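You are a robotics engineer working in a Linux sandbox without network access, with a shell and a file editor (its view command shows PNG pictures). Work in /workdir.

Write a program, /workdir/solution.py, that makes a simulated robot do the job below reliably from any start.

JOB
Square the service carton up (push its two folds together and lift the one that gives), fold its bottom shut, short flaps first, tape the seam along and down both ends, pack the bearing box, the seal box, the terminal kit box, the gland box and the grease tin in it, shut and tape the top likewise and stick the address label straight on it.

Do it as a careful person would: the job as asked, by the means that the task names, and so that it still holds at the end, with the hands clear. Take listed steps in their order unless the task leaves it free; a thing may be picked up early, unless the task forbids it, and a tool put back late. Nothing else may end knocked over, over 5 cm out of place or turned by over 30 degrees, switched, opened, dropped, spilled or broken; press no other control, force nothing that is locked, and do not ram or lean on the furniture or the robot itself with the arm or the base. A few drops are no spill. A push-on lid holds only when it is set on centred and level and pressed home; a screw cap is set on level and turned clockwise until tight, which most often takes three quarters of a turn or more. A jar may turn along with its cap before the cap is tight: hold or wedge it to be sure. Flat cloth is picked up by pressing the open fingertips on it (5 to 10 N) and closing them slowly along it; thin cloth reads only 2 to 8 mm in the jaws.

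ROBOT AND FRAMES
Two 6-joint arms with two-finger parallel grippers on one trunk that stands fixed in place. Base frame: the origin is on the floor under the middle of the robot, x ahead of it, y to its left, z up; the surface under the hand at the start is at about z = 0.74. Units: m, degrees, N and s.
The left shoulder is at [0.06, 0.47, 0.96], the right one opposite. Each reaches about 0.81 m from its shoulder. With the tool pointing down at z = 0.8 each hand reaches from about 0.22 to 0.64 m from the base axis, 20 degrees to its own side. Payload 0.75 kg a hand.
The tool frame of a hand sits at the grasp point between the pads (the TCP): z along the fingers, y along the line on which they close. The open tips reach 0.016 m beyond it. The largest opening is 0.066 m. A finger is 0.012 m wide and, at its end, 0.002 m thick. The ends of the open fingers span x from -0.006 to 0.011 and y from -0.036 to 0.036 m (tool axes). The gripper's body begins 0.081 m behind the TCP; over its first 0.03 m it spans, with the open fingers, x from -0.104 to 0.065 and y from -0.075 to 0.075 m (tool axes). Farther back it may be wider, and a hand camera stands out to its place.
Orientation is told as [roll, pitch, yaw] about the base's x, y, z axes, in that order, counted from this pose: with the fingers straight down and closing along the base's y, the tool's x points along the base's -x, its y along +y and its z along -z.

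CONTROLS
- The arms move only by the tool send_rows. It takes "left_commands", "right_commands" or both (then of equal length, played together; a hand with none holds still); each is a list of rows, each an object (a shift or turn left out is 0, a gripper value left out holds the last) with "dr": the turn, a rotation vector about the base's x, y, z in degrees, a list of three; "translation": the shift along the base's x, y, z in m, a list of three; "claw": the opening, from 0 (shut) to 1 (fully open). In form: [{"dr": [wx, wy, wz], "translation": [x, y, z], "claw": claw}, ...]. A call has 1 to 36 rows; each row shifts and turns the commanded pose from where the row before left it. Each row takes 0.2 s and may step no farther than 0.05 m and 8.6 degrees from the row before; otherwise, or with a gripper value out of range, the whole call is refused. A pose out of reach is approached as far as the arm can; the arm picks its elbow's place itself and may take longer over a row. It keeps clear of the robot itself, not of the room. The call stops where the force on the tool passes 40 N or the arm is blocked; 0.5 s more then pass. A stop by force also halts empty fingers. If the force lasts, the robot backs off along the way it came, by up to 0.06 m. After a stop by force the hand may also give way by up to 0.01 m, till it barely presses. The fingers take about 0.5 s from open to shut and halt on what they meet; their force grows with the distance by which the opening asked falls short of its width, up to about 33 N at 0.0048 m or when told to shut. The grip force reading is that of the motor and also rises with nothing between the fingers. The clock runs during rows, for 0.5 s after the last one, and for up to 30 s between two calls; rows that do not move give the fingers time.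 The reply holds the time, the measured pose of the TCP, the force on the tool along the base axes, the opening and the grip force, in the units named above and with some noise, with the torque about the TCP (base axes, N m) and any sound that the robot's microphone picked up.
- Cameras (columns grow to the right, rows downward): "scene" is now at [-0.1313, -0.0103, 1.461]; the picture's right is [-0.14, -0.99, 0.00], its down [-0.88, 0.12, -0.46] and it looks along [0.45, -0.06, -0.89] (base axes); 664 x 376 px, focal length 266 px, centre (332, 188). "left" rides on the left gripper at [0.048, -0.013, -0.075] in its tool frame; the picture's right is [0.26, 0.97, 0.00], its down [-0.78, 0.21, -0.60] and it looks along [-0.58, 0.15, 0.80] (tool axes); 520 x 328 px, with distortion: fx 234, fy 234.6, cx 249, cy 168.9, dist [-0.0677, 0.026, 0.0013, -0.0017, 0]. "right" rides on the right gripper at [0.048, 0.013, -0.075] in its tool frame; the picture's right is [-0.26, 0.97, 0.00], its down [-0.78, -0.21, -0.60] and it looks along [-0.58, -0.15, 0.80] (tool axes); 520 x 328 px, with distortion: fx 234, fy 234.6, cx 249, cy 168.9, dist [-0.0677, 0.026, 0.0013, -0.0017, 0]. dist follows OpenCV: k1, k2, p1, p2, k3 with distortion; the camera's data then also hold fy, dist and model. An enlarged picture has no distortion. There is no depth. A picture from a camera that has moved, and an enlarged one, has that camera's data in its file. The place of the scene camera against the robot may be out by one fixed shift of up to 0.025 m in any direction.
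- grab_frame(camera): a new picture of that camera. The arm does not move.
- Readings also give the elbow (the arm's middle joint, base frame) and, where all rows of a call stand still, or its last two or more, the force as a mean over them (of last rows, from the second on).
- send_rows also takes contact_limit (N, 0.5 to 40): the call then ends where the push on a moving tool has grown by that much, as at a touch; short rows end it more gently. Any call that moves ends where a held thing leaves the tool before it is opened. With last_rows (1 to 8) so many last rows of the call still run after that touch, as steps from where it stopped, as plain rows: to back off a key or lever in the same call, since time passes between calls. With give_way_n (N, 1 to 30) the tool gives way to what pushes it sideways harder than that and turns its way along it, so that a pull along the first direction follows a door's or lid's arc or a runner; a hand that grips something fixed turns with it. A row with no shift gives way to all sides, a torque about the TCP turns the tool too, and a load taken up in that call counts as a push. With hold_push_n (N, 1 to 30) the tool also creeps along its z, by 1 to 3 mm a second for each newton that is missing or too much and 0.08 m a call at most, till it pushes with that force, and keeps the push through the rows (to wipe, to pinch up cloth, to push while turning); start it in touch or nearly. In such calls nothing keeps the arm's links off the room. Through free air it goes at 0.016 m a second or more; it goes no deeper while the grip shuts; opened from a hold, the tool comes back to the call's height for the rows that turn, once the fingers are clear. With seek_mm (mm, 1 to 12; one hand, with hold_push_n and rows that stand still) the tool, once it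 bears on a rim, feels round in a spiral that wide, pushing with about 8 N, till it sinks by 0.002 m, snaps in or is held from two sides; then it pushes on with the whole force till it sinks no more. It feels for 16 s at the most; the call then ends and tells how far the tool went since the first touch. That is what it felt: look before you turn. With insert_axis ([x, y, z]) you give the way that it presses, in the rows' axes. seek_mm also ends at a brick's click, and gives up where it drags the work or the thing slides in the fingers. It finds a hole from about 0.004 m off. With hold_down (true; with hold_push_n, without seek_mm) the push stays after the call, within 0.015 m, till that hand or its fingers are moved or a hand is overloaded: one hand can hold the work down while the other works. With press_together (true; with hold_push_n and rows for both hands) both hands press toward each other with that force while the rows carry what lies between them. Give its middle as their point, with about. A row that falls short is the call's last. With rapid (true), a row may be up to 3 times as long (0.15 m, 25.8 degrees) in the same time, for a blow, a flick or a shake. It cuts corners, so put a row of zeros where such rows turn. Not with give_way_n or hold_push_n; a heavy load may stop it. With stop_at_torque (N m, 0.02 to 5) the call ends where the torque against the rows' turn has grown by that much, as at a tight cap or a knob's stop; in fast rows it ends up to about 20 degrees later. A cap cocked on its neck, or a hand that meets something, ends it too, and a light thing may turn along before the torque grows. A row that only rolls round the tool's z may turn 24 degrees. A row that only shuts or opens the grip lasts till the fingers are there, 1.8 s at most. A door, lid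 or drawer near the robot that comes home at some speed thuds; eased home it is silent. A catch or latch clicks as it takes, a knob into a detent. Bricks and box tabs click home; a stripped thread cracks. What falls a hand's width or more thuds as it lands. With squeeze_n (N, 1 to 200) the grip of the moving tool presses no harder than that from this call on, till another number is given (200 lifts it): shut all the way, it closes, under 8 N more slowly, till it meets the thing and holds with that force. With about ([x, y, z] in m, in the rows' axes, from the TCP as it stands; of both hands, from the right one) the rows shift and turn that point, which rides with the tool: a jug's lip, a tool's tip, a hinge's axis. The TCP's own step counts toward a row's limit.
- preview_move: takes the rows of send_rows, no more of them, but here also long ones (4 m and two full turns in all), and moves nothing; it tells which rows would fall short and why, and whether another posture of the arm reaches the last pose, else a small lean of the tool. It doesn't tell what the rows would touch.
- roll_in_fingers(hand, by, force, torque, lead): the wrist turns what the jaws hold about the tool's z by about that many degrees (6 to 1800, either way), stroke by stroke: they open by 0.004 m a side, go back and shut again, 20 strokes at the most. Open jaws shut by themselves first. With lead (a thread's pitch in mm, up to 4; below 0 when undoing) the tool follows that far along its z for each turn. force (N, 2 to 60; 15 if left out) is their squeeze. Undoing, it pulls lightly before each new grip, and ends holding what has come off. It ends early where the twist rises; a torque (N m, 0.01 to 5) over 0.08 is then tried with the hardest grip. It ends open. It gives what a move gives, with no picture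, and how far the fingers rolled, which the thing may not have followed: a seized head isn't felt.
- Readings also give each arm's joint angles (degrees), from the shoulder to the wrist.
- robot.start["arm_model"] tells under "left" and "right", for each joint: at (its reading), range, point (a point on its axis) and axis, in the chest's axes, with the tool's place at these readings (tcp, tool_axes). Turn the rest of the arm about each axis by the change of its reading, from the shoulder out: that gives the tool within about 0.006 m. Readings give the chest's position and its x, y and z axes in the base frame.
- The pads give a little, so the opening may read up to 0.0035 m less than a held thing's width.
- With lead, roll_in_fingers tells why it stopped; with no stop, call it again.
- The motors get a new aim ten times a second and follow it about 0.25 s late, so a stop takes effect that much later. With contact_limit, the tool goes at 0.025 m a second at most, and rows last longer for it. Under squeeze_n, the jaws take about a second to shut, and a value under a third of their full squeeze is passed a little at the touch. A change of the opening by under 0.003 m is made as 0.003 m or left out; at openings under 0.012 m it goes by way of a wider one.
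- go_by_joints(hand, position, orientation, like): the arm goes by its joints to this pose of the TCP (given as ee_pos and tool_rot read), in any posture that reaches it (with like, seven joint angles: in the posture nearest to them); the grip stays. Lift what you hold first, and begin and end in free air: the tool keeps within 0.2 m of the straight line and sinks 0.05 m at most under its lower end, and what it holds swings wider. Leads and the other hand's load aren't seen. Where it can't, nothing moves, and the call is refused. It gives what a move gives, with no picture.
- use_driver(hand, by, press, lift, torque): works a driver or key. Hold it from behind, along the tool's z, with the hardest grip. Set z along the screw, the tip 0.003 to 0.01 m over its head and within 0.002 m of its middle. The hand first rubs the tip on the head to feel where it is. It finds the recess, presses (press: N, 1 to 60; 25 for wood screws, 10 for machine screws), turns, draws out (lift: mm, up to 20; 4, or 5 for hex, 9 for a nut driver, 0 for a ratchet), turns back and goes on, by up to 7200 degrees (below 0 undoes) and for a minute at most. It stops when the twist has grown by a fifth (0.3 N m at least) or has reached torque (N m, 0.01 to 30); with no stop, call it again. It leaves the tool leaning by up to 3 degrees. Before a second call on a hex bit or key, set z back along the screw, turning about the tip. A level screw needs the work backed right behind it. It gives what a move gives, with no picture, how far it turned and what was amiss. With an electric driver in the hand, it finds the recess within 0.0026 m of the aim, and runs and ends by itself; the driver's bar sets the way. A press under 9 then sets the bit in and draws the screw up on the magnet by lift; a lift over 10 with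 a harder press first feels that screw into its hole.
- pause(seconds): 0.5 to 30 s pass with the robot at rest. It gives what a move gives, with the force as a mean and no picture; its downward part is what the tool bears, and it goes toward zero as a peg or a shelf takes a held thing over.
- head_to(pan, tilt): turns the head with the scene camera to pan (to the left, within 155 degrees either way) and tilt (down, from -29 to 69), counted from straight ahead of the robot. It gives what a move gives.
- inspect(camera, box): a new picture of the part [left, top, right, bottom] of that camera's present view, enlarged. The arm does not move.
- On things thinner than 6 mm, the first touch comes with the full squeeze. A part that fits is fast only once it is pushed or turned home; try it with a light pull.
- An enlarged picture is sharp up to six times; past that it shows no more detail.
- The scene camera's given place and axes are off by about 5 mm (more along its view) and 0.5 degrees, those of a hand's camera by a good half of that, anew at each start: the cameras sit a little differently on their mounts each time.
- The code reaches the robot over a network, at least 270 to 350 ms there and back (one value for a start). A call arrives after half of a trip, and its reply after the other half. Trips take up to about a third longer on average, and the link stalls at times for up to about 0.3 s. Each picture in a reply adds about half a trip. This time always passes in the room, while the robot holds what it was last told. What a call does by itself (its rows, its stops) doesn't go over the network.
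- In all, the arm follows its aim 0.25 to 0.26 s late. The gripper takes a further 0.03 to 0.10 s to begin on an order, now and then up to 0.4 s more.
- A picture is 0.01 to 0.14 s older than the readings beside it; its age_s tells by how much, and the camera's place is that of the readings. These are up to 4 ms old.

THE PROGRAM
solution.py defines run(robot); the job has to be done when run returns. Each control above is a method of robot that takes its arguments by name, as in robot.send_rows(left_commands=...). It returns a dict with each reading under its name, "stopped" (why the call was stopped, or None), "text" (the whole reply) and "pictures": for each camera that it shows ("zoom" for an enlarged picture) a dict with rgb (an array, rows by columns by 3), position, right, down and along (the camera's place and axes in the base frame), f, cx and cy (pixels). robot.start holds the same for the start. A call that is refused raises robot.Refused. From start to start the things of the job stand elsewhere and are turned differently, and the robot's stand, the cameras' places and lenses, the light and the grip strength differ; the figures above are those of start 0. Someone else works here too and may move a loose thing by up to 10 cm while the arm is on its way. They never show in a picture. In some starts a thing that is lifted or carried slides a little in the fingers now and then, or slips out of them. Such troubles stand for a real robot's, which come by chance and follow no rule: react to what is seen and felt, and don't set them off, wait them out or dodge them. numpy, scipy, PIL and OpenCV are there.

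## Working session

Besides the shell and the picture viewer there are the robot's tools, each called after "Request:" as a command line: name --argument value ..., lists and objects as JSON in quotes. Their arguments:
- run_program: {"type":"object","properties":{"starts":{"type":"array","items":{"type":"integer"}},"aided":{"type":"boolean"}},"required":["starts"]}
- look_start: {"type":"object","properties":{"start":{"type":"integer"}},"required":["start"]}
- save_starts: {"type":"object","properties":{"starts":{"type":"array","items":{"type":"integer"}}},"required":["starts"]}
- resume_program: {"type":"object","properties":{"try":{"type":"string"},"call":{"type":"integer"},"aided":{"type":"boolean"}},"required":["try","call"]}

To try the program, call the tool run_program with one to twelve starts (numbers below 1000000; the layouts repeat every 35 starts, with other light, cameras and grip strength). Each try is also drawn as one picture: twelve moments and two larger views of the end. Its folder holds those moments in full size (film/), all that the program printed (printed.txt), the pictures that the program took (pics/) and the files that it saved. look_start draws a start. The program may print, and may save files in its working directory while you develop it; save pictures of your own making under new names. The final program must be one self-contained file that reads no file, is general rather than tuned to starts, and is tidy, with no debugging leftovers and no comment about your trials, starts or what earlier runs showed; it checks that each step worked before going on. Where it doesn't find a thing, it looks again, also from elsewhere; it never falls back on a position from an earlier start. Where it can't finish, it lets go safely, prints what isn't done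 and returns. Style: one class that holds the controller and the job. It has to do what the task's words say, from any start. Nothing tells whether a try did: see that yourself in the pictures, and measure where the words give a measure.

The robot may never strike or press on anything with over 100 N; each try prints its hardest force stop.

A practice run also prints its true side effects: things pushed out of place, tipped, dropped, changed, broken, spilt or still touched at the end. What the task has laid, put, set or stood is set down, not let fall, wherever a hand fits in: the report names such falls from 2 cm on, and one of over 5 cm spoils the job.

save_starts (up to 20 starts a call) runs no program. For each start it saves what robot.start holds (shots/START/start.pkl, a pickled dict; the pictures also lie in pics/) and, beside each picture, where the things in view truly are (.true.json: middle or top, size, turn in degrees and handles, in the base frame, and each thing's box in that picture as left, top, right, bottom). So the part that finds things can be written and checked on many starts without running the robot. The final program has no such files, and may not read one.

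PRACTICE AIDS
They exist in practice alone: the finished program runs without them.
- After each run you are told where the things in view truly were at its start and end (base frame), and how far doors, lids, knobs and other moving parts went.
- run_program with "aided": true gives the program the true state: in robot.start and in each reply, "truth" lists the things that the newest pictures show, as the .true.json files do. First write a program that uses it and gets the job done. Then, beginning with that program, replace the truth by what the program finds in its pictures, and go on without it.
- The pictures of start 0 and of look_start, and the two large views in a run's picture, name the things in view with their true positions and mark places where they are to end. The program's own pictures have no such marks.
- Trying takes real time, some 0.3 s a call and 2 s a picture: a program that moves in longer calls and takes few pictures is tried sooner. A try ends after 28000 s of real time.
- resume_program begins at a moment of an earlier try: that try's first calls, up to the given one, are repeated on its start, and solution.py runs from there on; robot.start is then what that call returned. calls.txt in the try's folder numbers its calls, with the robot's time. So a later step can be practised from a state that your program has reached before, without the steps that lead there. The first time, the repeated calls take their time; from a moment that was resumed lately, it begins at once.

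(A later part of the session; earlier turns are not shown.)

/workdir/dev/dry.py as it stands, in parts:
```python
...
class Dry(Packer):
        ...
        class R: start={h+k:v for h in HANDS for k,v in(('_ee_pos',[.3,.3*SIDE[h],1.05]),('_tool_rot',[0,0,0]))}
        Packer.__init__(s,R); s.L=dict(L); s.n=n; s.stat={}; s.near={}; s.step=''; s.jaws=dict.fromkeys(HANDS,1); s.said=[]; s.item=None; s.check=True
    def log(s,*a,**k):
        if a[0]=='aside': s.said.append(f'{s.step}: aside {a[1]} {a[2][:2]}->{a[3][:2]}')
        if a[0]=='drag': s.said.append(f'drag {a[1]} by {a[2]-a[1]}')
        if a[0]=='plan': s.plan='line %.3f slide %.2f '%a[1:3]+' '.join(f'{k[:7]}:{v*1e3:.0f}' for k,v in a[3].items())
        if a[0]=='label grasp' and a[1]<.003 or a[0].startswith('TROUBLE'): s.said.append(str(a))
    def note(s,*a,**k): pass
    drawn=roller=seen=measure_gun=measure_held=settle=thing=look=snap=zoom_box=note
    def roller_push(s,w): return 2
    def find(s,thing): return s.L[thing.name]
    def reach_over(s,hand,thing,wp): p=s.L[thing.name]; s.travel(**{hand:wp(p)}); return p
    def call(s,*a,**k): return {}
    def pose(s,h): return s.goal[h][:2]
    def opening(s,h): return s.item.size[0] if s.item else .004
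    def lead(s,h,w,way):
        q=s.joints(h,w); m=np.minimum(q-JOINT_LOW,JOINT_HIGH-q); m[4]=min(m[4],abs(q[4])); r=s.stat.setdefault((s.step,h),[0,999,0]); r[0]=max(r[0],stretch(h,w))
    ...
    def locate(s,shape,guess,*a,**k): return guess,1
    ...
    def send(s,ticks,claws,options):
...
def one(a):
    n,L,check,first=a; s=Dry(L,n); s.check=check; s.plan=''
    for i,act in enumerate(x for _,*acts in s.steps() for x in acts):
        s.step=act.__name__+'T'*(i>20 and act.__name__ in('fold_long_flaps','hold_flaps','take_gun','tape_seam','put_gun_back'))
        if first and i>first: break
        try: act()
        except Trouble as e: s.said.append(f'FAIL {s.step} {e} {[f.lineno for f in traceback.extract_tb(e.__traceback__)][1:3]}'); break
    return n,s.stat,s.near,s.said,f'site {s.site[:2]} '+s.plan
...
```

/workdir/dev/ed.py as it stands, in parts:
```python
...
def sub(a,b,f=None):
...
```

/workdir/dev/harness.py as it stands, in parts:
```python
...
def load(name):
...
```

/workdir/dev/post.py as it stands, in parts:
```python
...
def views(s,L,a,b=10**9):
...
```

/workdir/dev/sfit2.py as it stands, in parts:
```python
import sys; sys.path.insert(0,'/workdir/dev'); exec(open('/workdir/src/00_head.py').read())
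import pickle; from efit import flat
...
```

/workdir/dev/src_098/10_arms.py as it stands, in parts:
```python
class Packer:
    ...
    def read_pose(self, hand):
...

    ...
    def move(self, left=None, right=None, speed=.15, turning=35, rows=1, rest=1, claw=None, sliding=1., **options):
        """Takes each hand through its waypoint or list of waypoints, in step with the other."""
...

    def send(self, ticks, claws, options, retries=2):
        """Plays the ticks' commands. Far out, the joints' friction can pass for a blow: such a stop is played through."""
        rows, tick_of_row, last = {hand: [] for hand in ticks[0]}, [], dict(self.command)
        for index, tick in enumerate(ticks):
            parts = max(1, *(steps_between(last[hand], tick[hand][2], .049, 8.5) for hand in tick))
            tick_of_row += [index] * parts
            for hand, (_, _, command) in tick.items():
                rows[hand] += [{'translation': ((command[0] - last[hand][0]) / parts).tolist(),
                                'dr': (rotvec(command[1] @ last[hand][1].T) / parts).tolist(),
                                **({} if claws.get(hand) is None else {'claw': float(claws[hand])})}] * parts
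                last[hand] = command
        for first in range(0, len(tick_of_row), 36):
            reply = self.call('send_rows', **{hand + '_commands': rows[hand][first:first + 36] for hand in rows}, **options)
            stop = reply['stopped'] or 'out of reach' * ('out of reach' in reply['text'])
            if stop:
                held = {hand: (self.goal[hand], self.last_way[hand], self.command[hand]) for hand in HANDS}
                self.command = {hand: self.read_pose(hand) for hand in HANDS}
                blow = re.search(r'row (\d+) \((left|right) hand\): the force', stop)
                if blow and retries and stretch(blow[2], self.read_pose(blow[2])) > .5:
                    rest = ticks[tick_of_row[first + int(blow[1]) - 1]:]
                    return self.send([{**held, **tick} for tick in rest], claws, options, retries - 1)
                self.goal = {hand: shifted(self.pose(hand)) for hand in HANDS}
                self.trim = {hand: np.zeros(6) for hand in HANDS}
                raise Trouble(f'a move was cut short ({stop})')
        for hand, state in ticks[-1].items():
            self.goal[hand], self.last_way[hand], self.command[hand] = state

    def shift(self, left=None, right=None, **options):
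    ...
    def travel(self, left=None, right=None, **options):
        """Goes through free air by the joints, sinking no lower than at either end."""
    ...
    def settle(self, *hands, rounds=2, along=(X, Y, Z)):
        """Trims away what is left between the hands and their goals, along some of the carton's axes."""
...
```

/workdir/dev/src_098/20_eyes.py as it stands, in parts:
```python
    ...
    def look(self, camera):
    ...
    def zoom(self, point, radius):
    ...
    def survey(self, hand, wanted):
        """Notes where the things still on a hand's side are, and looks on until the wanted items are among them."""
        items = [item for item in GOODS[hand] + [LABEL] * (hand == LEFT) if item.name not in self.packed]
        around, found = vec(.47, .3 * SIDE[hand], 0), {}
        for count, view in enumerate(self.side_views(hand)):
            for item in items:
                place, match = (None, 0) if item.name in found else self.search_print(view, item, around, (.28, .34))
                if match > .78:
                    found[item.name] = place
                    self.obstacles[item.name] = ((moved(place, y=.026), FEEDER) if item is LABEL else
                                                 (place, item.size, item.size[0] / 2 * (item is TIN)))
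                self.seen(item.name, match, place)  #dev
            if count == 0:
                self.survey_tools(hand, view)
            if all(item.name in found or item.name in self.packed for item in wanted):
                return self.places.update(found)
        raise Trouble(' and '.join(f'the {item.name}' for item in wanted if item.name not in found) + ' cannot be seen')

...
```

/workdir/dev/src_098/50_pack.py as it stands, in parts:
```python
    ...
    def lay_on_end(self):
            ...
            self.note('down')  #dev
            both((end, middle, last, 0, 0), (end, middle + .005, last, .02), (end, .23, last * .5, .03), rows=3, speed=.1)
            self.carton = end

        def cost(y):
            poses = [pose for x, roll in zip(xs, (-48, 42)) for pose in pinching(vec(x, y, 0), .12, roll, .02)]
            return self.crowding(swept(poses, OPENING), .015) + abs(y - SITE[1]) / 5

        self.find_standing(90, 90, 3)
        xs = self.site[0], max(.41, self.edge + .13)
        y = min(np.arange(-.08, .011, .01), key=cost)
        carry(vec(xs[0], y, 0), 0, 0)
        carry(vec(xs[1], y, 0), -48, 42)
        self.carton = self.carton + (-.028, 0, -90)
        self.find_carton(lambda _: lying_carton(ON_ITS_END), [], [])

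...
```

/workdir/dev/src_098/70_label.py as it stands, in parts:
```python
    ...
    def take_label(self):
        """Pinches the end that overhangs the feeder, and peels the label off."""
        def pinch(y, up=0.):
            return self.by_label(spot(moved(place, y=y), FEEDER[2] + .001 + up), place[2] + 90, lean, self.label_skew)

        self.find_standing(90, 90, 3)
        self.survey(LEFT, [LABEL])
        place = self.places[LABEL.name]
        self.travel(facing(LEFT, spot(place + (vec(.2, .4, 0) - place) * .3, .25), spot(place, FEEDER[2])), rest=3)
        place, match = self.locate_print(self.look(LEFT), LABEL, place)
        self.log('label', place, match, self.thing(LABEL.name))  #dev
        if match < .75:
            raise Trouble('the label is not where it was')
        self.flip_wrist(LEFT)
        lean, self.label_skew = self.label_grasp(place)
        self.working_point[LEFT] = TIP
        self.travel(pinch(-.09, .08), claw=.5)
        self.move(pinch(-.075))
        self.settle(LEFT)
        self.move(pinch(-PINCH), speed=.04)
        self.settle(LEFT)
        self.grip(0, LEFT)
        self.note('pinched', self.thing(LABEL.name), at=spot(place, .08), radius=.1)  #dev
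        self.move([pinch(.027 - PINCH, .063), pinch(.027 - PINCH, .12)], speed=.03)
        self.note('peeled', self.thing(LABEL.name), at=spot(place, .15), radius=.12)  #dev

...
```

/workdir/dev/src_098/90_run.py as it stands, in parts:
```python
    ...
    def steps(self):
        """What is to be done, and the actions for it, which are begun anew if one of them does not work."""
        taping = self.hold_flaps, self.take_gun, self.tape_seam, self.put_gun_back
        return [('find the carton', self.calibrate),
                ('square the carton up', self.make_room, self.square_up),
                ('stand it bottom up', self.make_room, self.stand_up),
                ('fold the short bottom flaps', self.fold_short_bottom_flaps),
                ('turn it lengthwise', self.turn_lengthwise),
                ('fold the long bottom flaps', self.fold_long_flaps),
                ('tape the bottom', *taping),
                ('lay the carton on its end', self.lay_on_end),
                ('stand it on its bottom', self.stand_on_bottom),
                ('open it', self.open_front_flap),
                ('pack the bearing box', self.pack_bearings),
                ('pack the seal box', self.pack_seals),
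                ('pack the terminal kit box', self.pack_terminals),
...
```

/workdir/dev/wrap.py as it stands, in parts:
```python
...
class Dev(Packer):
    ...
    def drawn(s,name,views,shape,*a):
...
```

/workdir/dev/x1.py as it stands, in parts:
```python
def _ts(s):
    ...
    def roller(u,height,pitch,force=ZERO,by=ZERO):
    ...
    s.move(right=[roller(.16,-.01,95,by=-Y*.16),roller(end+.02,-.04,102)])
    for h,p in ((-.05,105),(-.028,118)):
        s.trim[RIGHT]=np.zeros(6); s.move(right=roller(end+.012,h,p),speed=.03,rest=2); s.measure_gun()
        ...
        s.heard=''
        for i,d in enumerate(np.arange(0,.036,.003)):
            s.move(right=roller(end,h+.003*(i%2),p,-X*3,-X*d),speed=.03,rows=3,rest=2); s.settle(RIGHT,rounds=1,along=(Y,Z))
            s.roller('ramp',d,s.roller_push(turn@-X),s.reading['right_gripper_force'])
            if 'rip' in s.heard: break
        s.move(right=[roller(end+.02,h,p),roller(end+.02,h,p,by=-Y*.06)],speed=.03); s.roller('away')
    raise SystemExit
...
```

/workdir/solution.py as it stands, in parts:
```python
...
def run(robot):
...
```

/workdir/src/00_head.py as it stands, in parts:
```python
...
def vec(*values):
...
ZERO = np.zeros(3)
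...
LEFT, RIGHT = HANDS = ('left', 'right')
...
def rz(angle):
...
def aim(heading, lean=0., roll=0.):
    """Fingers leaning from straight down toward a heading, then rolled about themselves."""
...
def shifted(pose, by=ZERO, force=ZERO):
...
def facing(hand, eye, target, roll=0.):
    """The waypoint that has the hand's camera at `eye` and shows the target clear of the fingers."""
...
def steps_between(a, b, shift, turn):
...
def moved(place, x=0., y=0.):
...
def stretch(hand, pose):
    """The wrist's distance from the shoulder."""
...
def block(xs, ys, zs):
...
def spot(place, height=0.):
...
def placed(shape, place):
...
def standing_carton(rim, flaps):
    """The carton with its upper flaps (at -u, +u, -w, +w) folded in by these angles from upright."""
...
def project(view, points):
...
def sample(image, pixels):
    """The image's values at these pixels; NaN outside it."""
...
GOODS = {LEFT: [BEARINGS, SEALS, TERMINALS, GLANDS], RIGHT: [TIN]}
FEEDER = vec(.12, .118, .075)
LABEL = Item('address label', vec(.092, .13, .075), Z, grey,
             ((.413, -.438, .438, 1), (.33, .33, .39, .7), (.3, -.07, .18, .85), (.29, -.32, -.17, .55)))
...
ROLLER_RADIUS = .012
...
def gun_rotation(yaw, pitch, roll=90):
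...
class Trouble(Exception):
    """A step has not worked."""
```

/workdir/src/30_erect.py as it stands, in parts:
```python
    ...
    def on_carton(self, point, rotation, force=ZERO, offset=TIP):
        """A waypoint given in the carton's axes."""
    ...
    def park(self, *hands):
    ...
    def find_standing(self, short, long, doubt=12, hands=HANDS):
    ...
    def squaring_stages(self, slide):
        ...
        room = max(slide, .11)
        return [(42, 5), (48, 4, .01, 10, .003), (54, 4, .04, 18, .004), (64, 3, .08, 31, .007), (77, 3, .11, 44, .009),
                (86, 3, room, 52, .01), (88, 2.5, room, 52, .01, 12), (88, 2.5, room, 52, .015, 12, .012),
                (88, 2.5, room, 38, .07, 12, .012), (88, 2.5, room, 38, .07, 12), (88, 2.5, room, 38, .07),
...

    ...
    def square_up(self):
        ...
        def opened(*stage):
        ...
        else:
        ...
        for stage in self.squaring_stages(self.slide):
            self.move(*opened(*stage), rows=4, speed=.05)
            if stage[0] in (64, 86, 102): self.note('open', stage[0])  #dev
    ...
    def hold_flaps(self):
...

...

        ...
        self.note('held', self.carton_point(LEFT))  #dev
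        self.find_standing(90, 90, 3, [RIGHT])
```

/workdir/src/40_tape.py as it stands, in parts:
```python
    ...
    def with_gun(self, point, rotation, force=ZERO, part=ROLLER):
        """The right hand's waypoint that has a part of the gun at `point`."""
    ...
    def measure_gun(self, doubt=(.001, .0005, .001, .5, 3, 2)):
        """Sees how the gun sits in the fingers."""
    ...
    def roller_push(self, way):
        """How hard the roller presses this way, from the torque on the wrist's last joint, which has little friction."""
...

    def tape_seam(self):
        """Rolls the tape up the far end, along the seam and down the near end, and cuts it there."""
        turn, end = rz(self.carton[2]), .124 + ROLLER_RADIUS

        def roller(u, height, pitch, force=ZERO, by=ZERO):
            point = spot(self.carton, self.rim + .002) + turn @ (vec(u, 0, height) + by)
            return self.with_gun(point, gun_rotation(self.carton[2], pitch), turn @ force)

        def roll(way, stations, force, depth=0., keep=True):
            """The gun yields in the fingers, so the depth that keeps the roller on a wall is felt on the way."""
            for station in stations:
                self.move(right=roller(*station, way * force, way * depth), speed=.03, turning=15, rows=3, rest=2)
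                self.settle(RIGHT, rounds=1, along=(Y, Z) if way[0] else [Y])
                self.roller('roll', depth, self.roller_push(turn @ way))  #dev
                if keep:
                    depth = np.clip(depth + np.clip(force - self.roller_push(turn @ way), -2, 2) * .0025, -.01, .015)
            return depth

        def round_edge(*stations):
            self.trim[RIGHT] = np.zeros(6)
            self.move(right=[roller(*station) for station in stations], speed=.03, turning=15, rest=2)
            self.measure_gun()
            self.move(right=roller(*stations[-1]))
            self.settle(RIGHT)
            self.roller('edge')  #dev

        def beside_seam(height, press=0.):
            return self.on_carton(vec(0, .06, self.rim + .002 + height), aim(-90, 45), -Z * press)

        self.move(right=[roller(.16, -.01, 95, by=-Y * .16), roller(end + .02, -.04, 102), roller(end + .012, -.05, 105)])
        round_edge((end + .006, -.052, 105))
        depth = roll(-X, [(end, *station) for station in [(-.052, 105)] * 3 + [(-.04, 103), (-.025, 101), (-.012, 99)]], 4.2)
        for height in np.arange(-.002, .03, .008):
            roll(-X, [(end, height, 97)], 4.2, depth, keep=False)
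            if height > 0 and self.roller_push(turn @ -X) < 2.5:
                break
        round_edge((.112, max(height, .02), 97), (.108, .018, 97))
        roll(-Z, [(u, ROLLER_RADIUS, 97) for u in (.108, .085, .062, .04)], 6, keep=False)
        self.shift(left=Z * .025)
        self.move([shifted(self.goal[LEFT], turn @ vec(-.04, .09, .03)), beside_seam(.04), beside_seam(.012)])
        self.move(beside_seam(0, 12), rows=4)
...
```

View /workdir/dev/v.png

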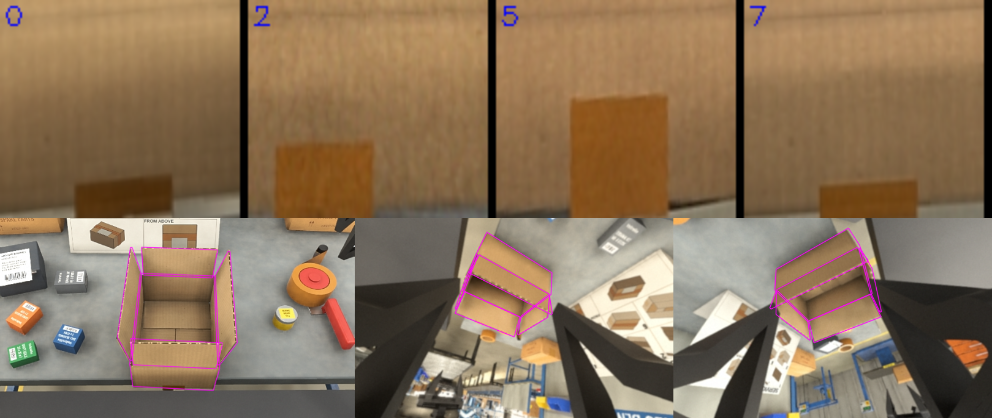

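```bash
cd /workdir
python - <<'E'
s=open('dev/x1.py').read()
s=s.replace("((-.05,105),(-.028,118))","((-.052,110),)").replace("np.arange(0,.036,.003)","np.arange(0,.05,.004)").replace("h+.003*(i%2),p,-X*3","h+.0035*i,p,-X*4").replace("            if 'rip' in s.heard: break\n","").replace("roller(end+.02,h,p),roller(end+.02,h,p,by=-Y*.06)","roller(end+.02,h+.04,p),roller(end+.02,h+.04,p,by=-Y*.06)")
open('dev/x1.py','w').write(s)
E
python dev/go.py 099_start7 10 282 -x dev/x1.py
```

```text
resume 099_start7 282
```

Request:
resume_program --try "099_start7" --call 282 --aided true

```text
start 7: the program ran to its end; ended at 659 s after 44 calls; force stops 0; side effects: sp carton back bottom is still touched; sp carton front bottom is still touched; sp gun is still touched; picture: runs/101_start7/film.png
truly, at the start (base frame, m): service carton middle [0.382, -0.019, 0.742], turned -77.0 degrees; bearing box middle [0.423, 0.303, 0.757], turned 73.0 degrees; service carton inside top [0.338, -0.029, 0.828], turned -77.0 degrees; seal box middle [0.326, 0.26, 0.752], turned 171.0 degrees; terminal kit box middle [0.567, 0.087, 0.758], turned 3.0 degrees; gland box middle [0.33, 0.166, 0.756], turned 176.0 degrees; grease tin middle [0.308, -0.379, 0.758], turned -93.0 degrees; address label middle [0.512, 0.317, 0.815], turned -92.0 degrees; service carton back bottom flap middle [0.329, -0.206, 0.752], turned to 0.0 degrees (shut 90.0, open 0.0); service carton back wall middle [0.42, -0.184, 0.752], turned to 178.0 degrees (shut 90.0, open 0.0); service carton front bottom flap middle [0.29, -0.04, 0.742], turned to 0.0 degrees (shut 90.0, open 0.0); service carton left bottom flap middle [0.286, -0.005, 0.749], turned to 0.0 degrees (shut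 90.0, open 0.0); service carton left wall middle [0.374, 0.015, 0.749], turned to 2.0 degrees (shut 90.0, open 0.0); service carton back top flap middle [0.512, -0.163, 0.752], turned to 0.0 degrees (shut 90.0, open 0.0); service carton front top flap middle [0.473, 0.002, 0.742], turned to 0.0 degrees (shut 90.0, open 0.0); service carton left top flap middle [0.461, 0.036, 0.749], turned to 0.0 degrees (shut 90.0, open 0.0)
truly, at the end (base frame, m): service carton middle [0.329, -0.108, 0.876], turned -25.0 degrees; bearing box middle [0.423, 0.303, 0.757], turned 73.0 degrees; service carton inside top [0.366, -0.03, 0.921], turned -25.0 degrees; seal box middle [0.326, 0.26, 0.752], turned 171.0 degrees; gland box middle [0.328, 0.181, 0.756], turned 180.0 degrees; grease tin middle [0.308, -0.379, 0.758], turned -93.0 degrees; address label middle [0.512, 0.317, 0.815], turned -92.0 degrees; service carton left bottom flap middle [0.297, 0.001, 0.921], turned to 92.4 degrees (shut 90.0, open 0.0); service carton front bottom flap middle [0.348, -0.069, 0.927], turned to 90.3 degrees (shut 90.0, open 0.0); service carton back bottom flap middle [0.39, 0.007, 0.927], turned to 90.3 degrees (shut 90.0, open 0.0); red tape gun middle [0.571, -0.192, 1.03], turned 142.0 degrees; service carton left wall middle [0.258, 0.021, 0.876], turned to 88.0 degrees (shut 90.0, open 0.0); service carton back wall middle [0.408, 0.046, 0.876], turned to 92.0 degrees (shut 90.0, open 0.0); service carton right bottom flap middle [0.441, -0.063, 0.922], turned to 92.0 degrees (shut 90.0, open 0.0); service carton left top flap middle [0.258, 0.021, 0.786], turned to 0.0 degrees (shut 90.0, open 0.0); service carton right wall middle [0.479, -0.083, 0.876], turned to 88.0 degrees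 (shut 90.0, open 0.0)
truly, parts that move: service carton back bottom flap turns from 90 (shut) to 0 (open) degrees: 0 at the start, 0 to 90.3 on the way, 90.3 at the end; service carton back wall turns from 90 (shut) to 0 (open) degrees: 178 at the start, 92 to 178 on the way, 92 at the end; service carton front bottom flap turns from 90 (shut) to 0 (open) degrees: 0 at the start, 0 to 90.3 on the way, 90.3 at the end; service carton left bottom flap turns from 90 (shut) to 0 (open) degrees: 0 at the start, 0 to 92.4 on the way, 92.4 at the end; service carton left wall turns from 90 (shut) to 0 (open) degrees: 2 at the start, 2 to 88 on the way, 88 at the end; service carton back top flap turns from 90 (shut) to 0 (open) degrees: 0 at the start, 0 to 0 on the way, 0 at the end; service carton front top flap turns from 90 (shut) to 0 (open) degrees: 0 at the start, 0 to 1.8 on the way, 1.7 at the end; service carton left top flap turns from 90 (shut) to 0 (open) degrees: 0 at the start, 0 to 0 on the way, 0 at the end
```

```bash
cd /workdir; cut -c1-175 runs/101_start7/dbg.txt | sed 's/\[36.m -..m -25\] //'
```

```text
[282] STEP 10 _ts t 595.8
[285] tape gun [0m 0m 0m 89m -48m 121m] 462m | [586m -138m 997m 152 90]
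[288] free -314m
[291] free 271m
[293] ramp 0 3.9 22.9 mine [132m 0m -49m] p111 true [139m 2m -53m] p109 lag [4m -0m -1m] F25 op21.9
[296] ramp 4m 3.2 23.1 mine [129m 0m -44m] p111 true [138m 2m -48m] p108 lag [3m -0m -3m] F18 op22.1
[298] ramp 8m 2.9 22.8 mine [128m -0m -44m] p111 true [137m 1m -48m] p108 lag [-0m 0m 1m] F25 op22.1
[299] heard rip
[301] ramp 12m 3.9 23 mine [125m -1m -41m] p110 true [139m 0m -49m] p106 lag [-1m 1m 1m] F6 op22.3
[304] ramp 16m 3.7 23.1 mine [121m -1m -36m] p110 true [140m 2m -44m] p104 lag [-1m 1m 0m] F14 op22.8
[306] ramp 20m 3.6 23.3 mine [119m 0m -33m] p110 true [140m 1m -44m] p103 lag [-3m -0m 1m] F23 op23.0
[308] ramp 24m 4 22.8 mine [116m -1m -30m] p110 true [138m 2m -41m] p102 lag [-4m 1m 1m] F25 op23.2
[311] ramp 28m 4.8 22.8 mine [115m 0m -27m] p109 true [139m 3m -38m] p101 lag [-7m -0m 1m] F6 op23.5
[312] heard rip
[314] ramp 32m 5 22.8 mine [114m 0m -21m] p109 true [138m 0m -33m] p101 lag [-10m -0m -1m] F12 op23.7
[316] ramp 36m 6.4 22.5 mine [113m 0m -19m] p109 true [138m 2m -31m] p101 lag [-13m -0m 1m] F19 op23.7
[319] ramp 40m 5.7 22.8 mine [109m 0m -14m] p109 true [139m 1m -28m] p98 lag [-13m -0m -1m] F20 op24.4
[321] ramp 44m 5.8 22.7 mine [106m -1m -12m] p108 true [139m -0m -26m] p98 lag [-14m 1m 0m] F20 op24.6
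[324] ramp 48m 5.9 23.2 mine [102m 0m -6m] p108 true [140m -3m -21m] p96 lag [-14m -0m -2m] F14 op25.3
[326] away mine [158m -54m -8m] p110 true [163m -50m -15m] p108 lag [-2m -6m -2m] F21 op21.9
```

```bash
cd /workdir; python dev/tapes.py 095 099; for r in 095_start5; do echo $r; awk '/STEP (10|26) /{p=1;c=0} p&&/roll|edge|heard/{ if($2=="heard") printf "%s ", $3 $4; else if($2=="edge"){printf "| "} else {match($0,/true \[[^]]*\]/); t=substr($0,RSTART+6,RLENGTH-7); split(t,a," "); if (a[1]+0>125||a[1]+0<-125) printf "(%s h%s) ",$4,a[3]; else printf ". "} } /STEP (11|27) /{p=0; print ""}' runs/$r/dbg.txt; done; grep -m6 "roll" runs/095_start2/dbg.txt | cut -c1-150; python - <<'E'
import sys; sys.path.insert(0,'dev'); import harness
L=harness.load('095_start0')
for e in L[300:330]:
    if isinstance(e[2],dict) and e[2].get('heard'): print([l for l in e[2]['text'].split('\n') if 'rip' in l and 'grip' not in l])
E
```

```text
095_start5
| rip (4.1 h-52m) (3.1 h-53m) (3.7 h-53m) (3.8 h-41m) rip (5.3 h-28m) rip (4 h-10m) rip . . | . rip . rip . rip . rip rip . rip . rip,rip . rip . rip . rip . | rip (3.7 h-18m) rip (2.9 h-20m) (4.7 h-21m) (3.9 h-29m) rip (3.2 h-38m) (4.4 h-50m) (2.7 h-49m) (3.2 h-48m) snap (2.3 h-47m) (3.4 h-45m) 
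[303] roll 0 4.1 mine [132m -1m -50m] p122 true [139m -0m -52m] p120 [376m -29m -26] lag [4m 1m -0m] F22 op21.9
[306] roll 0m 2.9 mine [131m 0m -47m] p121 true [139m 2m -52m] p119 [376m -29m -26] lag [4m -0m -3m] F13 op21.9
[309] roll 4m 3.9 mine [129m -1m -48m] p121 true [140m 0m -53m] p118 [376m -29m -26] lag [3m 1m -2m] F9 op21.9
[312] roll 4m 3.7 mine [129m 1m -39m] p121 true [140m 1m -43m] p118 [376m -29m -26] lag [2m -1m 1m] F13 op21.9
[315] roll 6m 4.3 mine [129m 2m -21m] p120 true [140m 3m -27m] p117 [376m -29m -26] lag [1m -2m -2m] F23 op21.9
[317] roll 5m 4 mine [129m 1m -9m] p120 true [139m 2m -14m] p117 [376m -29m -26] lag [2m -1m -1m] F14 op21.9
['heard: rip']
['heard: rip']
['heard: rip']
['heard: rip']
['heard: rip']
['heard: rip']
['heard: rip, rip']
['heard: rip']
['heard: rip']
```

View /workdir/dev/v.png

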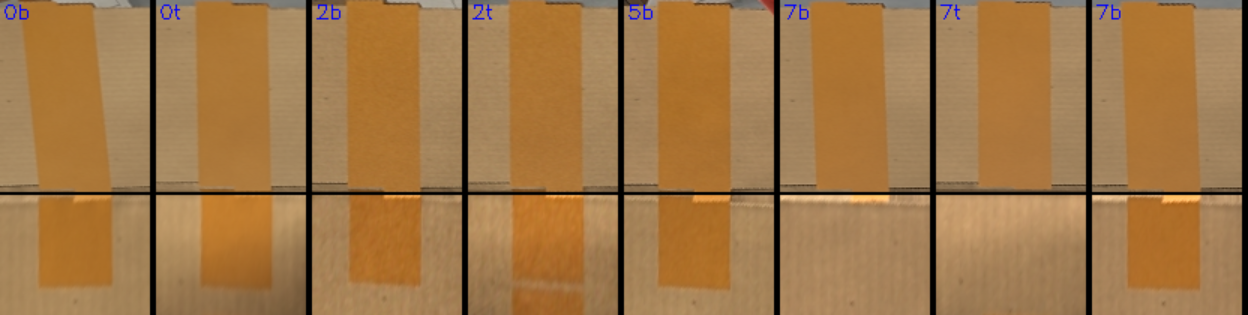

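```bash
cd /workdir; cat > dev/rips.sh <<'E'
#!/bin/bash
for r in "$@"; do for d in runs/$r*; do echo $d; awk '/STEP (10|26) /{p=1;c=0} p&&/\] (roll|edge|heard|press)/{ if($2=="heard") printf "%s ", $3 $4 $5 $6; else if($2=="edge"){printf "| "} else {match($0,/true \[[^]]*\]/); t=substr($0,RSTART+6,RLENGTH-7); gsub("m","",t); split(t,a," "); if (a[1]+0>125||a[1]+0<-125) printf "(%s %s w%s h%s) ",$3,$4,a[2],a[3]; else printf ".%s ",a[2]} } /STEP (11|27) /{p=0; print ""}' $d/dbg.txt; done; done
E
chmod +x dev/rips.sh; dev/rips.sh 095_start0 | cut -c1-330
```

```text
runs/095_start0
| (0 4.5 w-0 h-57) (-1m 3.2 w-1 h-58) (2m 4.5 w0 h-57) (1m 4.8 w2 h-47) (-1m 4.2 w1 h-31) (-1m 3.2 w1 h-18) rip (2m 4.4 w1 h-2) rip (2m 1.8 w3 h10) | .1 rip .-0 rip .-0 rip .1 rip .-4 rip .-7 rip .-4 rip,rip .-4 rip .-2 rip .-1 | rip (0 4.1 w-1 h-16) (0m 3.8 w-3 h-18) (1m 3.2 w-4 h-18) rip (4m 3.8 w-5 h-28) rip (5m 4.1 w-7 h-39)
| rip (0 4.3 w-5 h-56) (-0m 3.7 w-4 h-58) (1m 4.5 w-4 h-59) snap,rip (0m 4.5 w-4 h-50) rip (-0m 4.7 w-3 h-32) (-2m 4.1 w-3 h-17) rip (-1m 3.7 w-2 h-5) (-1m 2.3 w-4 h6) rip | .-9 rip .-6 rip .-6 rip .-6 rip .-4 rip .-4 rip,rip .-5 rip .-7 rip .-7 rip .-8 | (0 2.8 w-6 h-16) rip (4m 3.2 w-5 h-18) (6m 3.2 w-7 h-19) rip (9m 3.8 w-11 
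```

```bash
cd /workdir; awk '/STEP 24 /{p=1} /STEP 27 /{p=0} p' runs/095_start0/dbg.txt | grep -v heard | cut -c1-150 | awk 'NR<12 || NR%3==0'; awk '/STEP 8 /{p=1} /STEP 11 /{p=0} p' runs/095_start0/dbg.txt | grep "held\|side\|carton" | cut -c1-150
```

```text
[764] STEP 24 hold_flaps t 1444.5
[774] held [-29m -5m 112m] | lag -2 -1 -0; -3 2 -2; | [352m -29m 748m 155 90] bb=90 bt=90 fb=90 ft=90 lb=90 lt=90 rb=90 rt=90 rw=92
[777] carton [360m -27m -24.5 90.1 89.9 88.6 87.4] [479m 565m] | [352m -30m 748m 156 90] bb=90 bt=90 fb=90 ft=90 lb=90 lt=90 rb=90 rt=90 rw=92
[777] STEP 25 take_gun t 1469
[781] tape gun [617m -438m 4.6] 632m 990m | [466m -402m 769m 4 0]
[783] tape gun [620m -438m 4.6] 868m | [466m -402m 769m 4 0]
[790] gun gripped 27m | lag -2 1 0; -3 4 -2; | [352m -30m 748m 156 90] bb=90 bt=90 fb=90 ft=90 lb=90 lt=90 rb=90 rt=90 rw=92
[793] tape gun [-0m 1m -3m 154m -1.8 -389m] 463m | [434m -387m 963m -33 88]
[793] STEP 26 tape_seam t 1503.3
[796] tape gun [0m -0m -0m 0m -365m 551m] 685m | [584m -136m 891m 156 90]
[800] edge mine [142m -1m -48m] p120 true [140m -4m -49m] p121 [352m -30m 156] lag [0m 1m -2m] F5 op21.8
[803] roll 0 4.3 mine [136m -2m -48m] p121 true [140m -5m -56m] p119 [352m -30m 156] lag [-0m 2m -2m] F7 op22.0
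[812] roll 0m 4.5 mine [134m -1m -41m] p120 true [140m -4m -50m] p117 [352m -30m 156] lag [2m 1m 3m] F14 op22.2
[821] roll -1m 3.7 mine [132m 1m 5m] p119 true [140m -2m -5m] p116 [352m -30m 156] lag [5m -1m -5m] F7 op22.4
[830] edge mine [107m -1m 23m] p105 true [106m -5m 21m] p105 [352m -30m 156] lag [1m 1m -3m] F2 op21.7
[838] roll 0 6.5 mine [64m -0m 12m] p100 true [59m -6m 13m] p101 [352m -30m 156] lag [-2m 0m 2m] F8 op21.7
[845] tape gun [-0m 0m 1m -135m -308m -1.4] 752m | [454m -79m 985m 166 88]
[853] roll 0 7.5 mine [-46m 0m 12m] p54 true [-40m -5m 11m] p52 [352m -30m 156] lag [-4m -0m 2m] F10 op21.7
[860] roll 0 5.8 mine [-121m 1m 7m] p28 true [-116m -8m 12m] p26 [352m -30m 156] lag [5m -1m 7m] F8 op21.7
[869] roll 0 2.8 mine [-132m -1m -13m] p20 true [-132m -6m -16m] p21 [352m -30m 156] lag [-4m 1m -1m] F6 op21.7
[877] roll 9m 3.8 mine [-130m -0m -23m] p23 true [-131m -11m -31m] p25 [352m -30m 156] lag [2m 0m -1m] F7 op21.8
[884] roll 6m 3.5 mine [-123m -0m -44m] p36 true [-134m -18m -53m] p40 [352m -30m 156] lag [-7m 0m 2m] F13 op22.4
[892] roll 6m 2.8 mine [-125m -0m -42m] p59 true [-140m -15m -47m] p63 [352m -30m 156] lag [-5m 0m -0m] F15 op22.4
[247] held [-33m -6m 195m] | lag 3 -1 -0; -1 -0 -2; | [359m -40m 921m -26 90] bb=90 fb=90 ft=1 lb=92 rb=92 rw=88
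[250] carton [371m -30m -28.1 90 89.4 89.1 88.3] [343m 436m] | [359m -40m 921m -26 90] bb=90 fb=90 ft=1 lb=92 rb=92 rw=88
[316] side | lag -1 2 -6; 1 -1 1; | [362m -36m 921m -26 90] bb=90 fb=90 ft=1 lb=92 rb=92 rw=88
```

```bash
cd /workdir; cat > dev/fitcheck.py <<'E'
"fitcheck.py run...: carton fits against the truth (mm, deg), by step"
import sys,re,glob
for d in [d for a in sys.argv[1:] for d in sorted(glob.glob(f'runs/{a}*'))]:
    out=[]; step=0
    for l in open(d+'/dbg.txt'):
        if 'STEP' in l: step=int(l.split()[2])
        m=re.match(r'\[\d+\] carton \[(\S+) (\S+) (\S+?)[ \]].*?\[(.*?)\] \| \[(\S+) (\S+) (\S+) (\S+) (\S+)\]',l)
        if m and step>=4 and step not in(12,) and float(m[9].rstrip('m'))>45:
            f=lambda x:float(x[:-1])/1e3 if x[-1]=='m' else float(x); v=[f(m[i]) for i in(1,2,3,5,6,8)]
            out.append('%d:(%.0f %.0f %.1f|%.0f)'%(step,(v[0]-v[3])*1e3,(v[1]-v[4])*1e3,(v[2]-v[5]+90)%180-90,f(m[4].split()[1])*100))
    print(d[5:],*out)
E
python dev/fitcheck.py 095 094_start22; grep calibrated runs/095_start0/dbg.txt | cut -c1-900
```

```text
095_start0 4:(5 0 -0.6|71) 5:(6 0 0.1|69) 6:(11 2 0.1|71) 7:(10 1 0.4|71) 8:(12 10 -2.1|44) 13:(3 3 0.8|74) 15:(2 -1 0.5|76) 16:(3 -1 0.8|69) 16:(3 -1 0.9|70) 17:(2 -2 1.0|68) 18:(2 -2 1.1|72) 19:(4 -2 -0.1|67) 20:(4 0 0.8|61) 20:(8 7 -0.5|59) 21:(7 7 0.2|67) 22:(4 5 0.8|63) 23:(9 2 -0.2|71) 24:(8 3 -0.5|56) 28:(9 1 0.0|73) 29:(9 1 0.3|72)
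095_start2 4:(-6 0 -0.9|69) 5:(-2 1 0.0|69) 6:(0 4 -0.1|69) 7:(-1 3 0.0|73) 8:(-1 5 0.1|56) 13:(-7 4 1.5|58) 15:(-8 1 0.8|73) 15:(-9 0 0.9|74) 16:(-9 0 0.9|72) 17:(-9 0 1.0|73) 18:(-9 -1 0.1|72) 19:(-7 2 1.2|66) 20:(-6 2 0.7|62) 20:(-2 8 1.3|62) 21:(-3 8 0.8|66) 22:(-7 6 0.6|74) 23:(-1 3 0.1|70) 24:(-2 4 0.7|56) 28:(-1 1 0.8|78) 29:(0 4 1.1|77)
095_start3
095_start5 4:(1 0 -0.4|63) 5:(2 -2 -0.5|73) 6:(3 -2 0.2|74) 7:(3 -3 0.2|73) 8:(4 0 0.4|53) 13:(-16 -46 -4.6|72) 15:(-6 -5 0.0|78) 16:(-5 -4 0.8|77) 17:(-5 -4 0.1|70) 18:(-5 -4 0.1|73) 19:(-5 -4 0.8|67) 20:(-5 -4 0.9|70) 20:(2 3 -0.7|67) 21:(1 3 -0.2|68) 22:(-3 1 0.1|76) 23:(0 0 0.7|57)
095_start7 4:(-3 -1 -0.9|67) 5:(1 -1 -0.3|74) 6:(4 2 -0.6|76) 7:(5 0 -0.4|80) 8:(4 7 -1.1|53) 13:(-3 3 0.8|72) 15:(-4 -1 0.5|77) 16:(-3 -2 0.9|72) 17:(-4 -2 0.1|68) 18:(-3 -1 0.4|68) 19:(-3 0 0.4|71) 20:(-3 0 0.1|75) 20:(4 5 -0.7|63) 21:(1 5 -0.1|69) 22:(-2 4 0.0|64) 23:(2 3 0.1|79) 24:(2 3 0.2|55) 28:(4 0 0.3|81) 29:(4 0 0.3|81)
094_start22 4:(-3 1 0.7|69) 5:(-4 -1 0.8|59) 6:(-5 -1 1.0|58) 10:(-4 -2 -0.2|63) 10:(14 -1 2.2|71) 13:(-12 -4 1.1|80) 14:(-12 -4 0.6|75) 15:(-12 -5 0.7|77) 16:(-10 -2 1.0|60) 17:(-11 0 2.0|61) 17:(-7 3 0.3|66) 18:(-8 4 0.2|65) 19:(27 -13 34.7|67) 20:(25 -7 35.3|76) 21:(25 -8 35.8|76) 25:(26 -11 36.0|77) 26:(27 -8 35.7|76)
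[45] calibrated [390m 21m -86.9] 258m [750m 800m 740m 820m 830m 870m 830m 730m 820m 630m 870m 720m 800m 900m 710m 720m 840m 740m 670m] left:[1181m 411m -392m -4.3 -1.7 873m -2m 0m 5m -69m -220m 1m -1m -1m 1m 177m 75m -0m] right:[792m 122m -361m -983m -1.8 -306m -2m 3m 1m -184m 330m -41m 0m 1m 1m -758m -250m 0m] scene:[12m 3m -15m 292m 579m 9m]
```

View /workdir/runs/095_start0/fit_0250_carton.png

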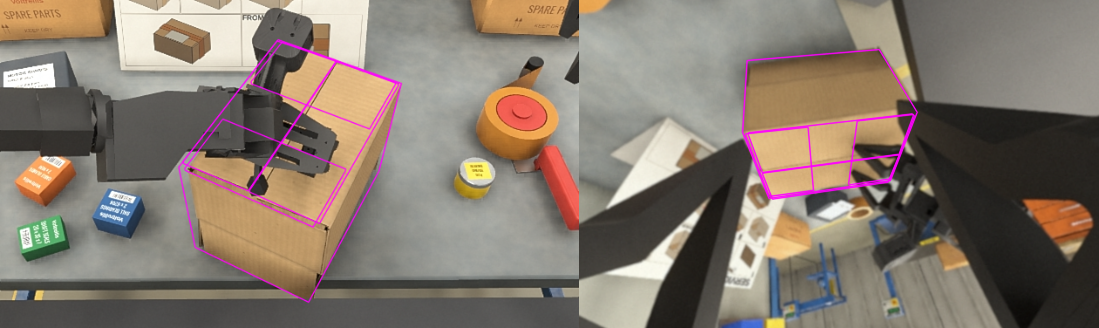

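```bash
cd /workdir
PYTHONPATH=dev python - <<'E'
from ed import *
s=open('src/40_tape.py').read(); s=s[:s.index("    def tape_seam(")]
s+='''    def tape_seam(self):
        """Rolls the tape up the far end, along the seam and down the near end, and cuts it there."""
        turn, end = rz(self.carton[2]), .124 + ROLLER_RADIUS

        def roller(u, height, pitch, force=ZERO, by=ZERO):
            point = spot(self.carton, self.rim + .002) + turn @ (vec(u, 0, height) + by)
            return self.with_gun(point, gun_rotation(self.carton[2], pitch), turn @ force)

        def roll(way, station, force, depth=0.):
            self.move(right=roller(*station, way * force, way * depth), speed=.03, turning=15, rows=3, rest=2)
            self.settle(RIGHT, rounds=1, along=(Y, Z) if way[0] else [Y])
            self.roller('roll', depth, self.roller_push(turn @ way))  #dev

        def along_wall(way, stations, droop):
            """The gun yields and droops in the fingers, so it is pushed on at each station until the tape is heard to run."""
            depth = .004
            for height, pitch in stations:
                self.heard = ''
                while True:
                    roll(way, (-way[0] * end, height + droop * depth, pitch), 4, depth)
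                    if 'rip' in self.heard or depth > .035 or self.roller_push(turn @ way) > 6.3:
                        break
                    depth += .004
            return depth

        def round_edge(*stations):
            self.trim[RIGHT] = np.zeros(6)
            self.move(right=[roller(*station) for station in stations], speed=.03, turning=15, rest=2)
            self.measure_gun()
            self.move(right=roller(*stations[-1]))
            self.settle(RIGHT)
            self.roller('edge')  #dev

        def beside_seam(height, press=0.):
            return self.on_carton(vec(0, .06, self.rim + .002 + height), aim(-90, 45), -Z * press)

        self.move(right=[roller(.16, -.01, 95, by=-Y * .16), roller(end + .02, -.04, 104), roller(end + .012, -.048, 108)])
        round_edge((end + .006, -.048, 108))
        along_wall(-X, ((-.047, 108), (-.028, 106), (-.01, 104)), .3)
        round_edge((end + .002, -.006, 99), (end + .002, .012, 97), (.126, .02, 97), (.11, .019, 97))
        for u in (.11, .087, .064, .04):
            roll(-Z, (u, ROLLER_RADIUS, 97), 6.5)
        self.shift(left=Z * .025)
        self.move([shifted(self.goal[LEFT], turn @ vec(-.04, .09, .03)), beside_seam(.04), beside_seam(.012)])
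        self.settle(LEFT)
        self.move(beside_seam(0, 12), rows=4)
        self.note('side')  #dev
        self.measure_gun()
        for u, pitch in ((.01, 86), (-.02, 70), (-.05, 55), (-.08, 42), (-.1, 34), (-.118, 28)):
            roll(-Z, (u, ROLLER_RADIUS, pitch), 6.5, np.interp(pitch, (28, 70), (.007, 0)))
        round_edge((.008 - end, .017, 26), (-.007 - end, .009, 22), (-.007 - end, -.01, 18))
        depth = along_wall(X, ((-.01, 18), (-.027, 20), (-.044, 24)), .4)
        for pitch in (34, 44, 52, 58, 64):
            if 'snap' not in self.heard:
                roll(X, (-end, -.042, pitch), 4, depth / 2)
        self.move(right=roller(-end - .035, -.04, 50), speed=.03)
        self.roller('away')  #dev
        self.move(right=[roller(-end - .035, .04, 55), roller(-end, .04, 65, by=-Y * .16)])
        self.measure_gun()
        self.shift(left=Z * .05)
        self.park(LEFT)

    def check_tape(self):
        """Looks for the tape's deeper colour all along the seam, and down both ends."""
        def blueness(view, path, ws):
            colours = sample(view['rgb'], project(view, vec([placed([path + Y * w], self.carton)[0] for w in ws])))
            return np.nanmedian(colours[..., 2] / (colours[..., 0] + 1), 0)

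        self.find_standing(90, 90, 3)
        top = block(np.arange(-.11, .111, .02), [0], [self.rim + .002])
        near, far = (block([u], [0], self.rim - vec(.01, .028, .047)) for u in (-.124, .124))
        front = self.zoom(spot(self.carton, self.rim), .16)
        eye, target = placed([vec([(.23, -.13, self.rim + .11), far[1]])], self.carton)[0]
        self.travel(right=facing(RIGHT, eye, target), rest=3)
        ratios = np.concatenate([blueness(view, path, np.linspace(-.012, .012, 7)) / blueness(view, path, (-.06, -.05, -.04, .04, .05, .06))
                                 for view, path in ((self.look(RIGHT), far), (front, top[::-1]), (front, near))])
        self.park(RIGHT)
        self.log('tape', ratios)  #dev
        if np.any(ratios > .85):
            raise Trouble('the tape has a gap')
'''
open('src/40_tape.py','w').write(s)
sub("self.tape_seam, self.put_gun_back\n","self.tape_seam, self.put_gun_back, self.check_tape\n",f='src/90_run.py')
sub("        self.find_standing(90, 90, 3)\n        xs = self.site[0]","        xs = self.site[0]",f='src/50_pack.py')
sub("        self.find_standing(90, 90, 3)\n        self.survey(LEFT, [LABEL])","        self.survey(LEFT, [LABEL])",f='src/70_label.py')
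# carton fit while the left hand holds it
sub("        self.find_standing(90, 90, 3, [RIGHT])",'''        self.shape, views = standing_carton(self.rim, [90] * 4), []
        for eye in placed([vec((.2, -.13, .13), (0, -.22, .2), (-.17, -.17, .17)) + Z * self.rim], self.carton)[0]:
            self.travel(right=facing(RIGHT, eye, spot(self.carton, self.rim - .02)), claw=1, rest=3)
            views.append(self.look(RIGHT))
        self.carton, share = self.locate(self.shape, self.carton, views, doubt=(.008, .008, 2))
        self.drawn('carton', views, placed(self.shape, self.carton), self.carton, [share, share])  #dev
        if share < .4:
            raise Trouble('the carton has been pushed away')''',f='src/30_erect.py')
# send: play a stop through once, slowly
sub('''    def send(self, ticks, claws, options, retries=2):
        """Plays the ticks' commands. Far out, the joints' friction can pass for a blow: such a stop is played through."""
''','''    def send(self, ticks, claws, options, stops=0):
        """Plays the ticks' commands. The joints' friction can pass for a blow, most of all far out, so after a stop
        the rest is tried slowly."""
''',f='src/10_arms.py')
sub("steps_between(last[hand], tick[hand][2], .049, 8.5)","steps_between(last[hand], tick[hand][2], *((.006, 2) if stops else (.049, 8.5)))",f='src/10_arms.py')
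sub("if blow and retries and stretch(blow[2], self.read_pose(blow[2])) > .5:","if blow and stops < (3 if stretch(blow[2], self.read_pose(blow[2])) > .5 else 1):",f='src/10_arms.py')
sub("claws, options, retries - 1)","claws, options, stops + 1)",f='src/10_arms.py')
# squaring
sub("(48, 4, .01, 10, .003), (54, 4, .04, 18, .004), (64, 3, .08, 31, .007), (77, 3, .11, 44, .009),\n                (86, 3, room, 52, .01), (88, 2.5, room, 52, .01, 12), (88, 2.5, room, 52, .015, 12, .012),",
    "(48, 4, .01, 10, .004), (54, 4, .04, 18, .006), (64, 3, .08, 31, .009), (77, 3, .11, 44, .011),\n                (86, 3, room, 52, .012), (88, 2.5, room, 52, .012, 12), (88, 2.5, room, 52, .016, 12, .012),",f='src/30_erect.py')
sub("            self.move(*opened(*stage), rows=4, speed=.05)","            self.move(*opened(*stage), rows=4, speed=.035, turning=20)",f='src/30_erect.py')
# feeder with the label's overhang
sub("FEEDER = vec(.12, .118, .075)","FEEDER = vec(.12, .14, .075)                        # with the label that overhangs it",f='src/00_head.py')
sub("(moved(place, y=.026), FEEDER)","(moved(place, y=.015), FEEDER)",f='src/20_eyes.py')
E
sed -i 's/    drawn=roller=seen=measure_gun=measure_held=settle=thing=look=snap=zoom_box=note/    drawn=roller=seen=measure_gun=measure_held=settle=thing=look=snap=zoom_box=zoom=note/; s/^job.fit_print=.*/job.fit_print=lambda *a:(np.zeros(6),1); job.project=lambda v,p:p; job.sample=lambda im,p:np.ones(p.shape)*(1,1,-1 if len(p)==7 else 1)/' dev/dry.py; sed -i "s/    def roller_push(s,w): return 2/    def roller_push(s,w): return 7\n    def look(s,*a): return {'rgb':0}\n    zoom=look/" dev/dry.py; sed -i "s/'hold_flaps','take_gun'/'hold_flaps','check_tape','take_gun'/; s/i>20 and/i>21 and/" dev/dry.py; OMP_NUM_THREADS=1 python dev/dry.py -c -q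 2>&1 | cut -c1-220
```

```text
make_room               left   stretch 0.576 (10) margin 10 q2 (10)
square_up               right  stretch 0.571 (22) margin 21 q-2 (22)
fold_long_flaps         left   stretch 0.557 (5) margin 28 q-2 (5)
tape_seam               right  stretch 0.556 (22) margin 23 q-2 (22)
tape_seam               left   stretch 0.558 (5) margin 27 q-5 (22)
open_front_flap         right  stretch 0.557 (16) margin 19 q-2 (5)
pack_bearings           left   stretch 0.571 (3) margin 11 q-2 (3)
pack_seals              left   stretch 0.563 (3) margin 13 q-2 (3)
pack_terminals          left   stretch 0.560 (3) margin 11 q-5 (5)
pack_glands             left   stretch 0.570 (3) margin 9 q-5 (1)
close_front_flap        right  stretch 0.562 (22) margin 25 q5 (22)
fold_long_flapsT        right  stretch 0.440 (10) margin 4 q-5 (22)
tape_seamT              right  stretch 0.549 (22) margin 16 q-2 (22)
tape_seamT              left   stretch 0.539 (5) margin 12 q-5 (0)
NEAR tape_seamT right platform 11 [(-3, 0), (-3, 1), (-3, 2), (-3, 3), (-3, 4)]
NEAR lay_on_end left feeder 1 [(0, 4)]
NEAR pack_glands left feeder 1 [(3, 10)]
```

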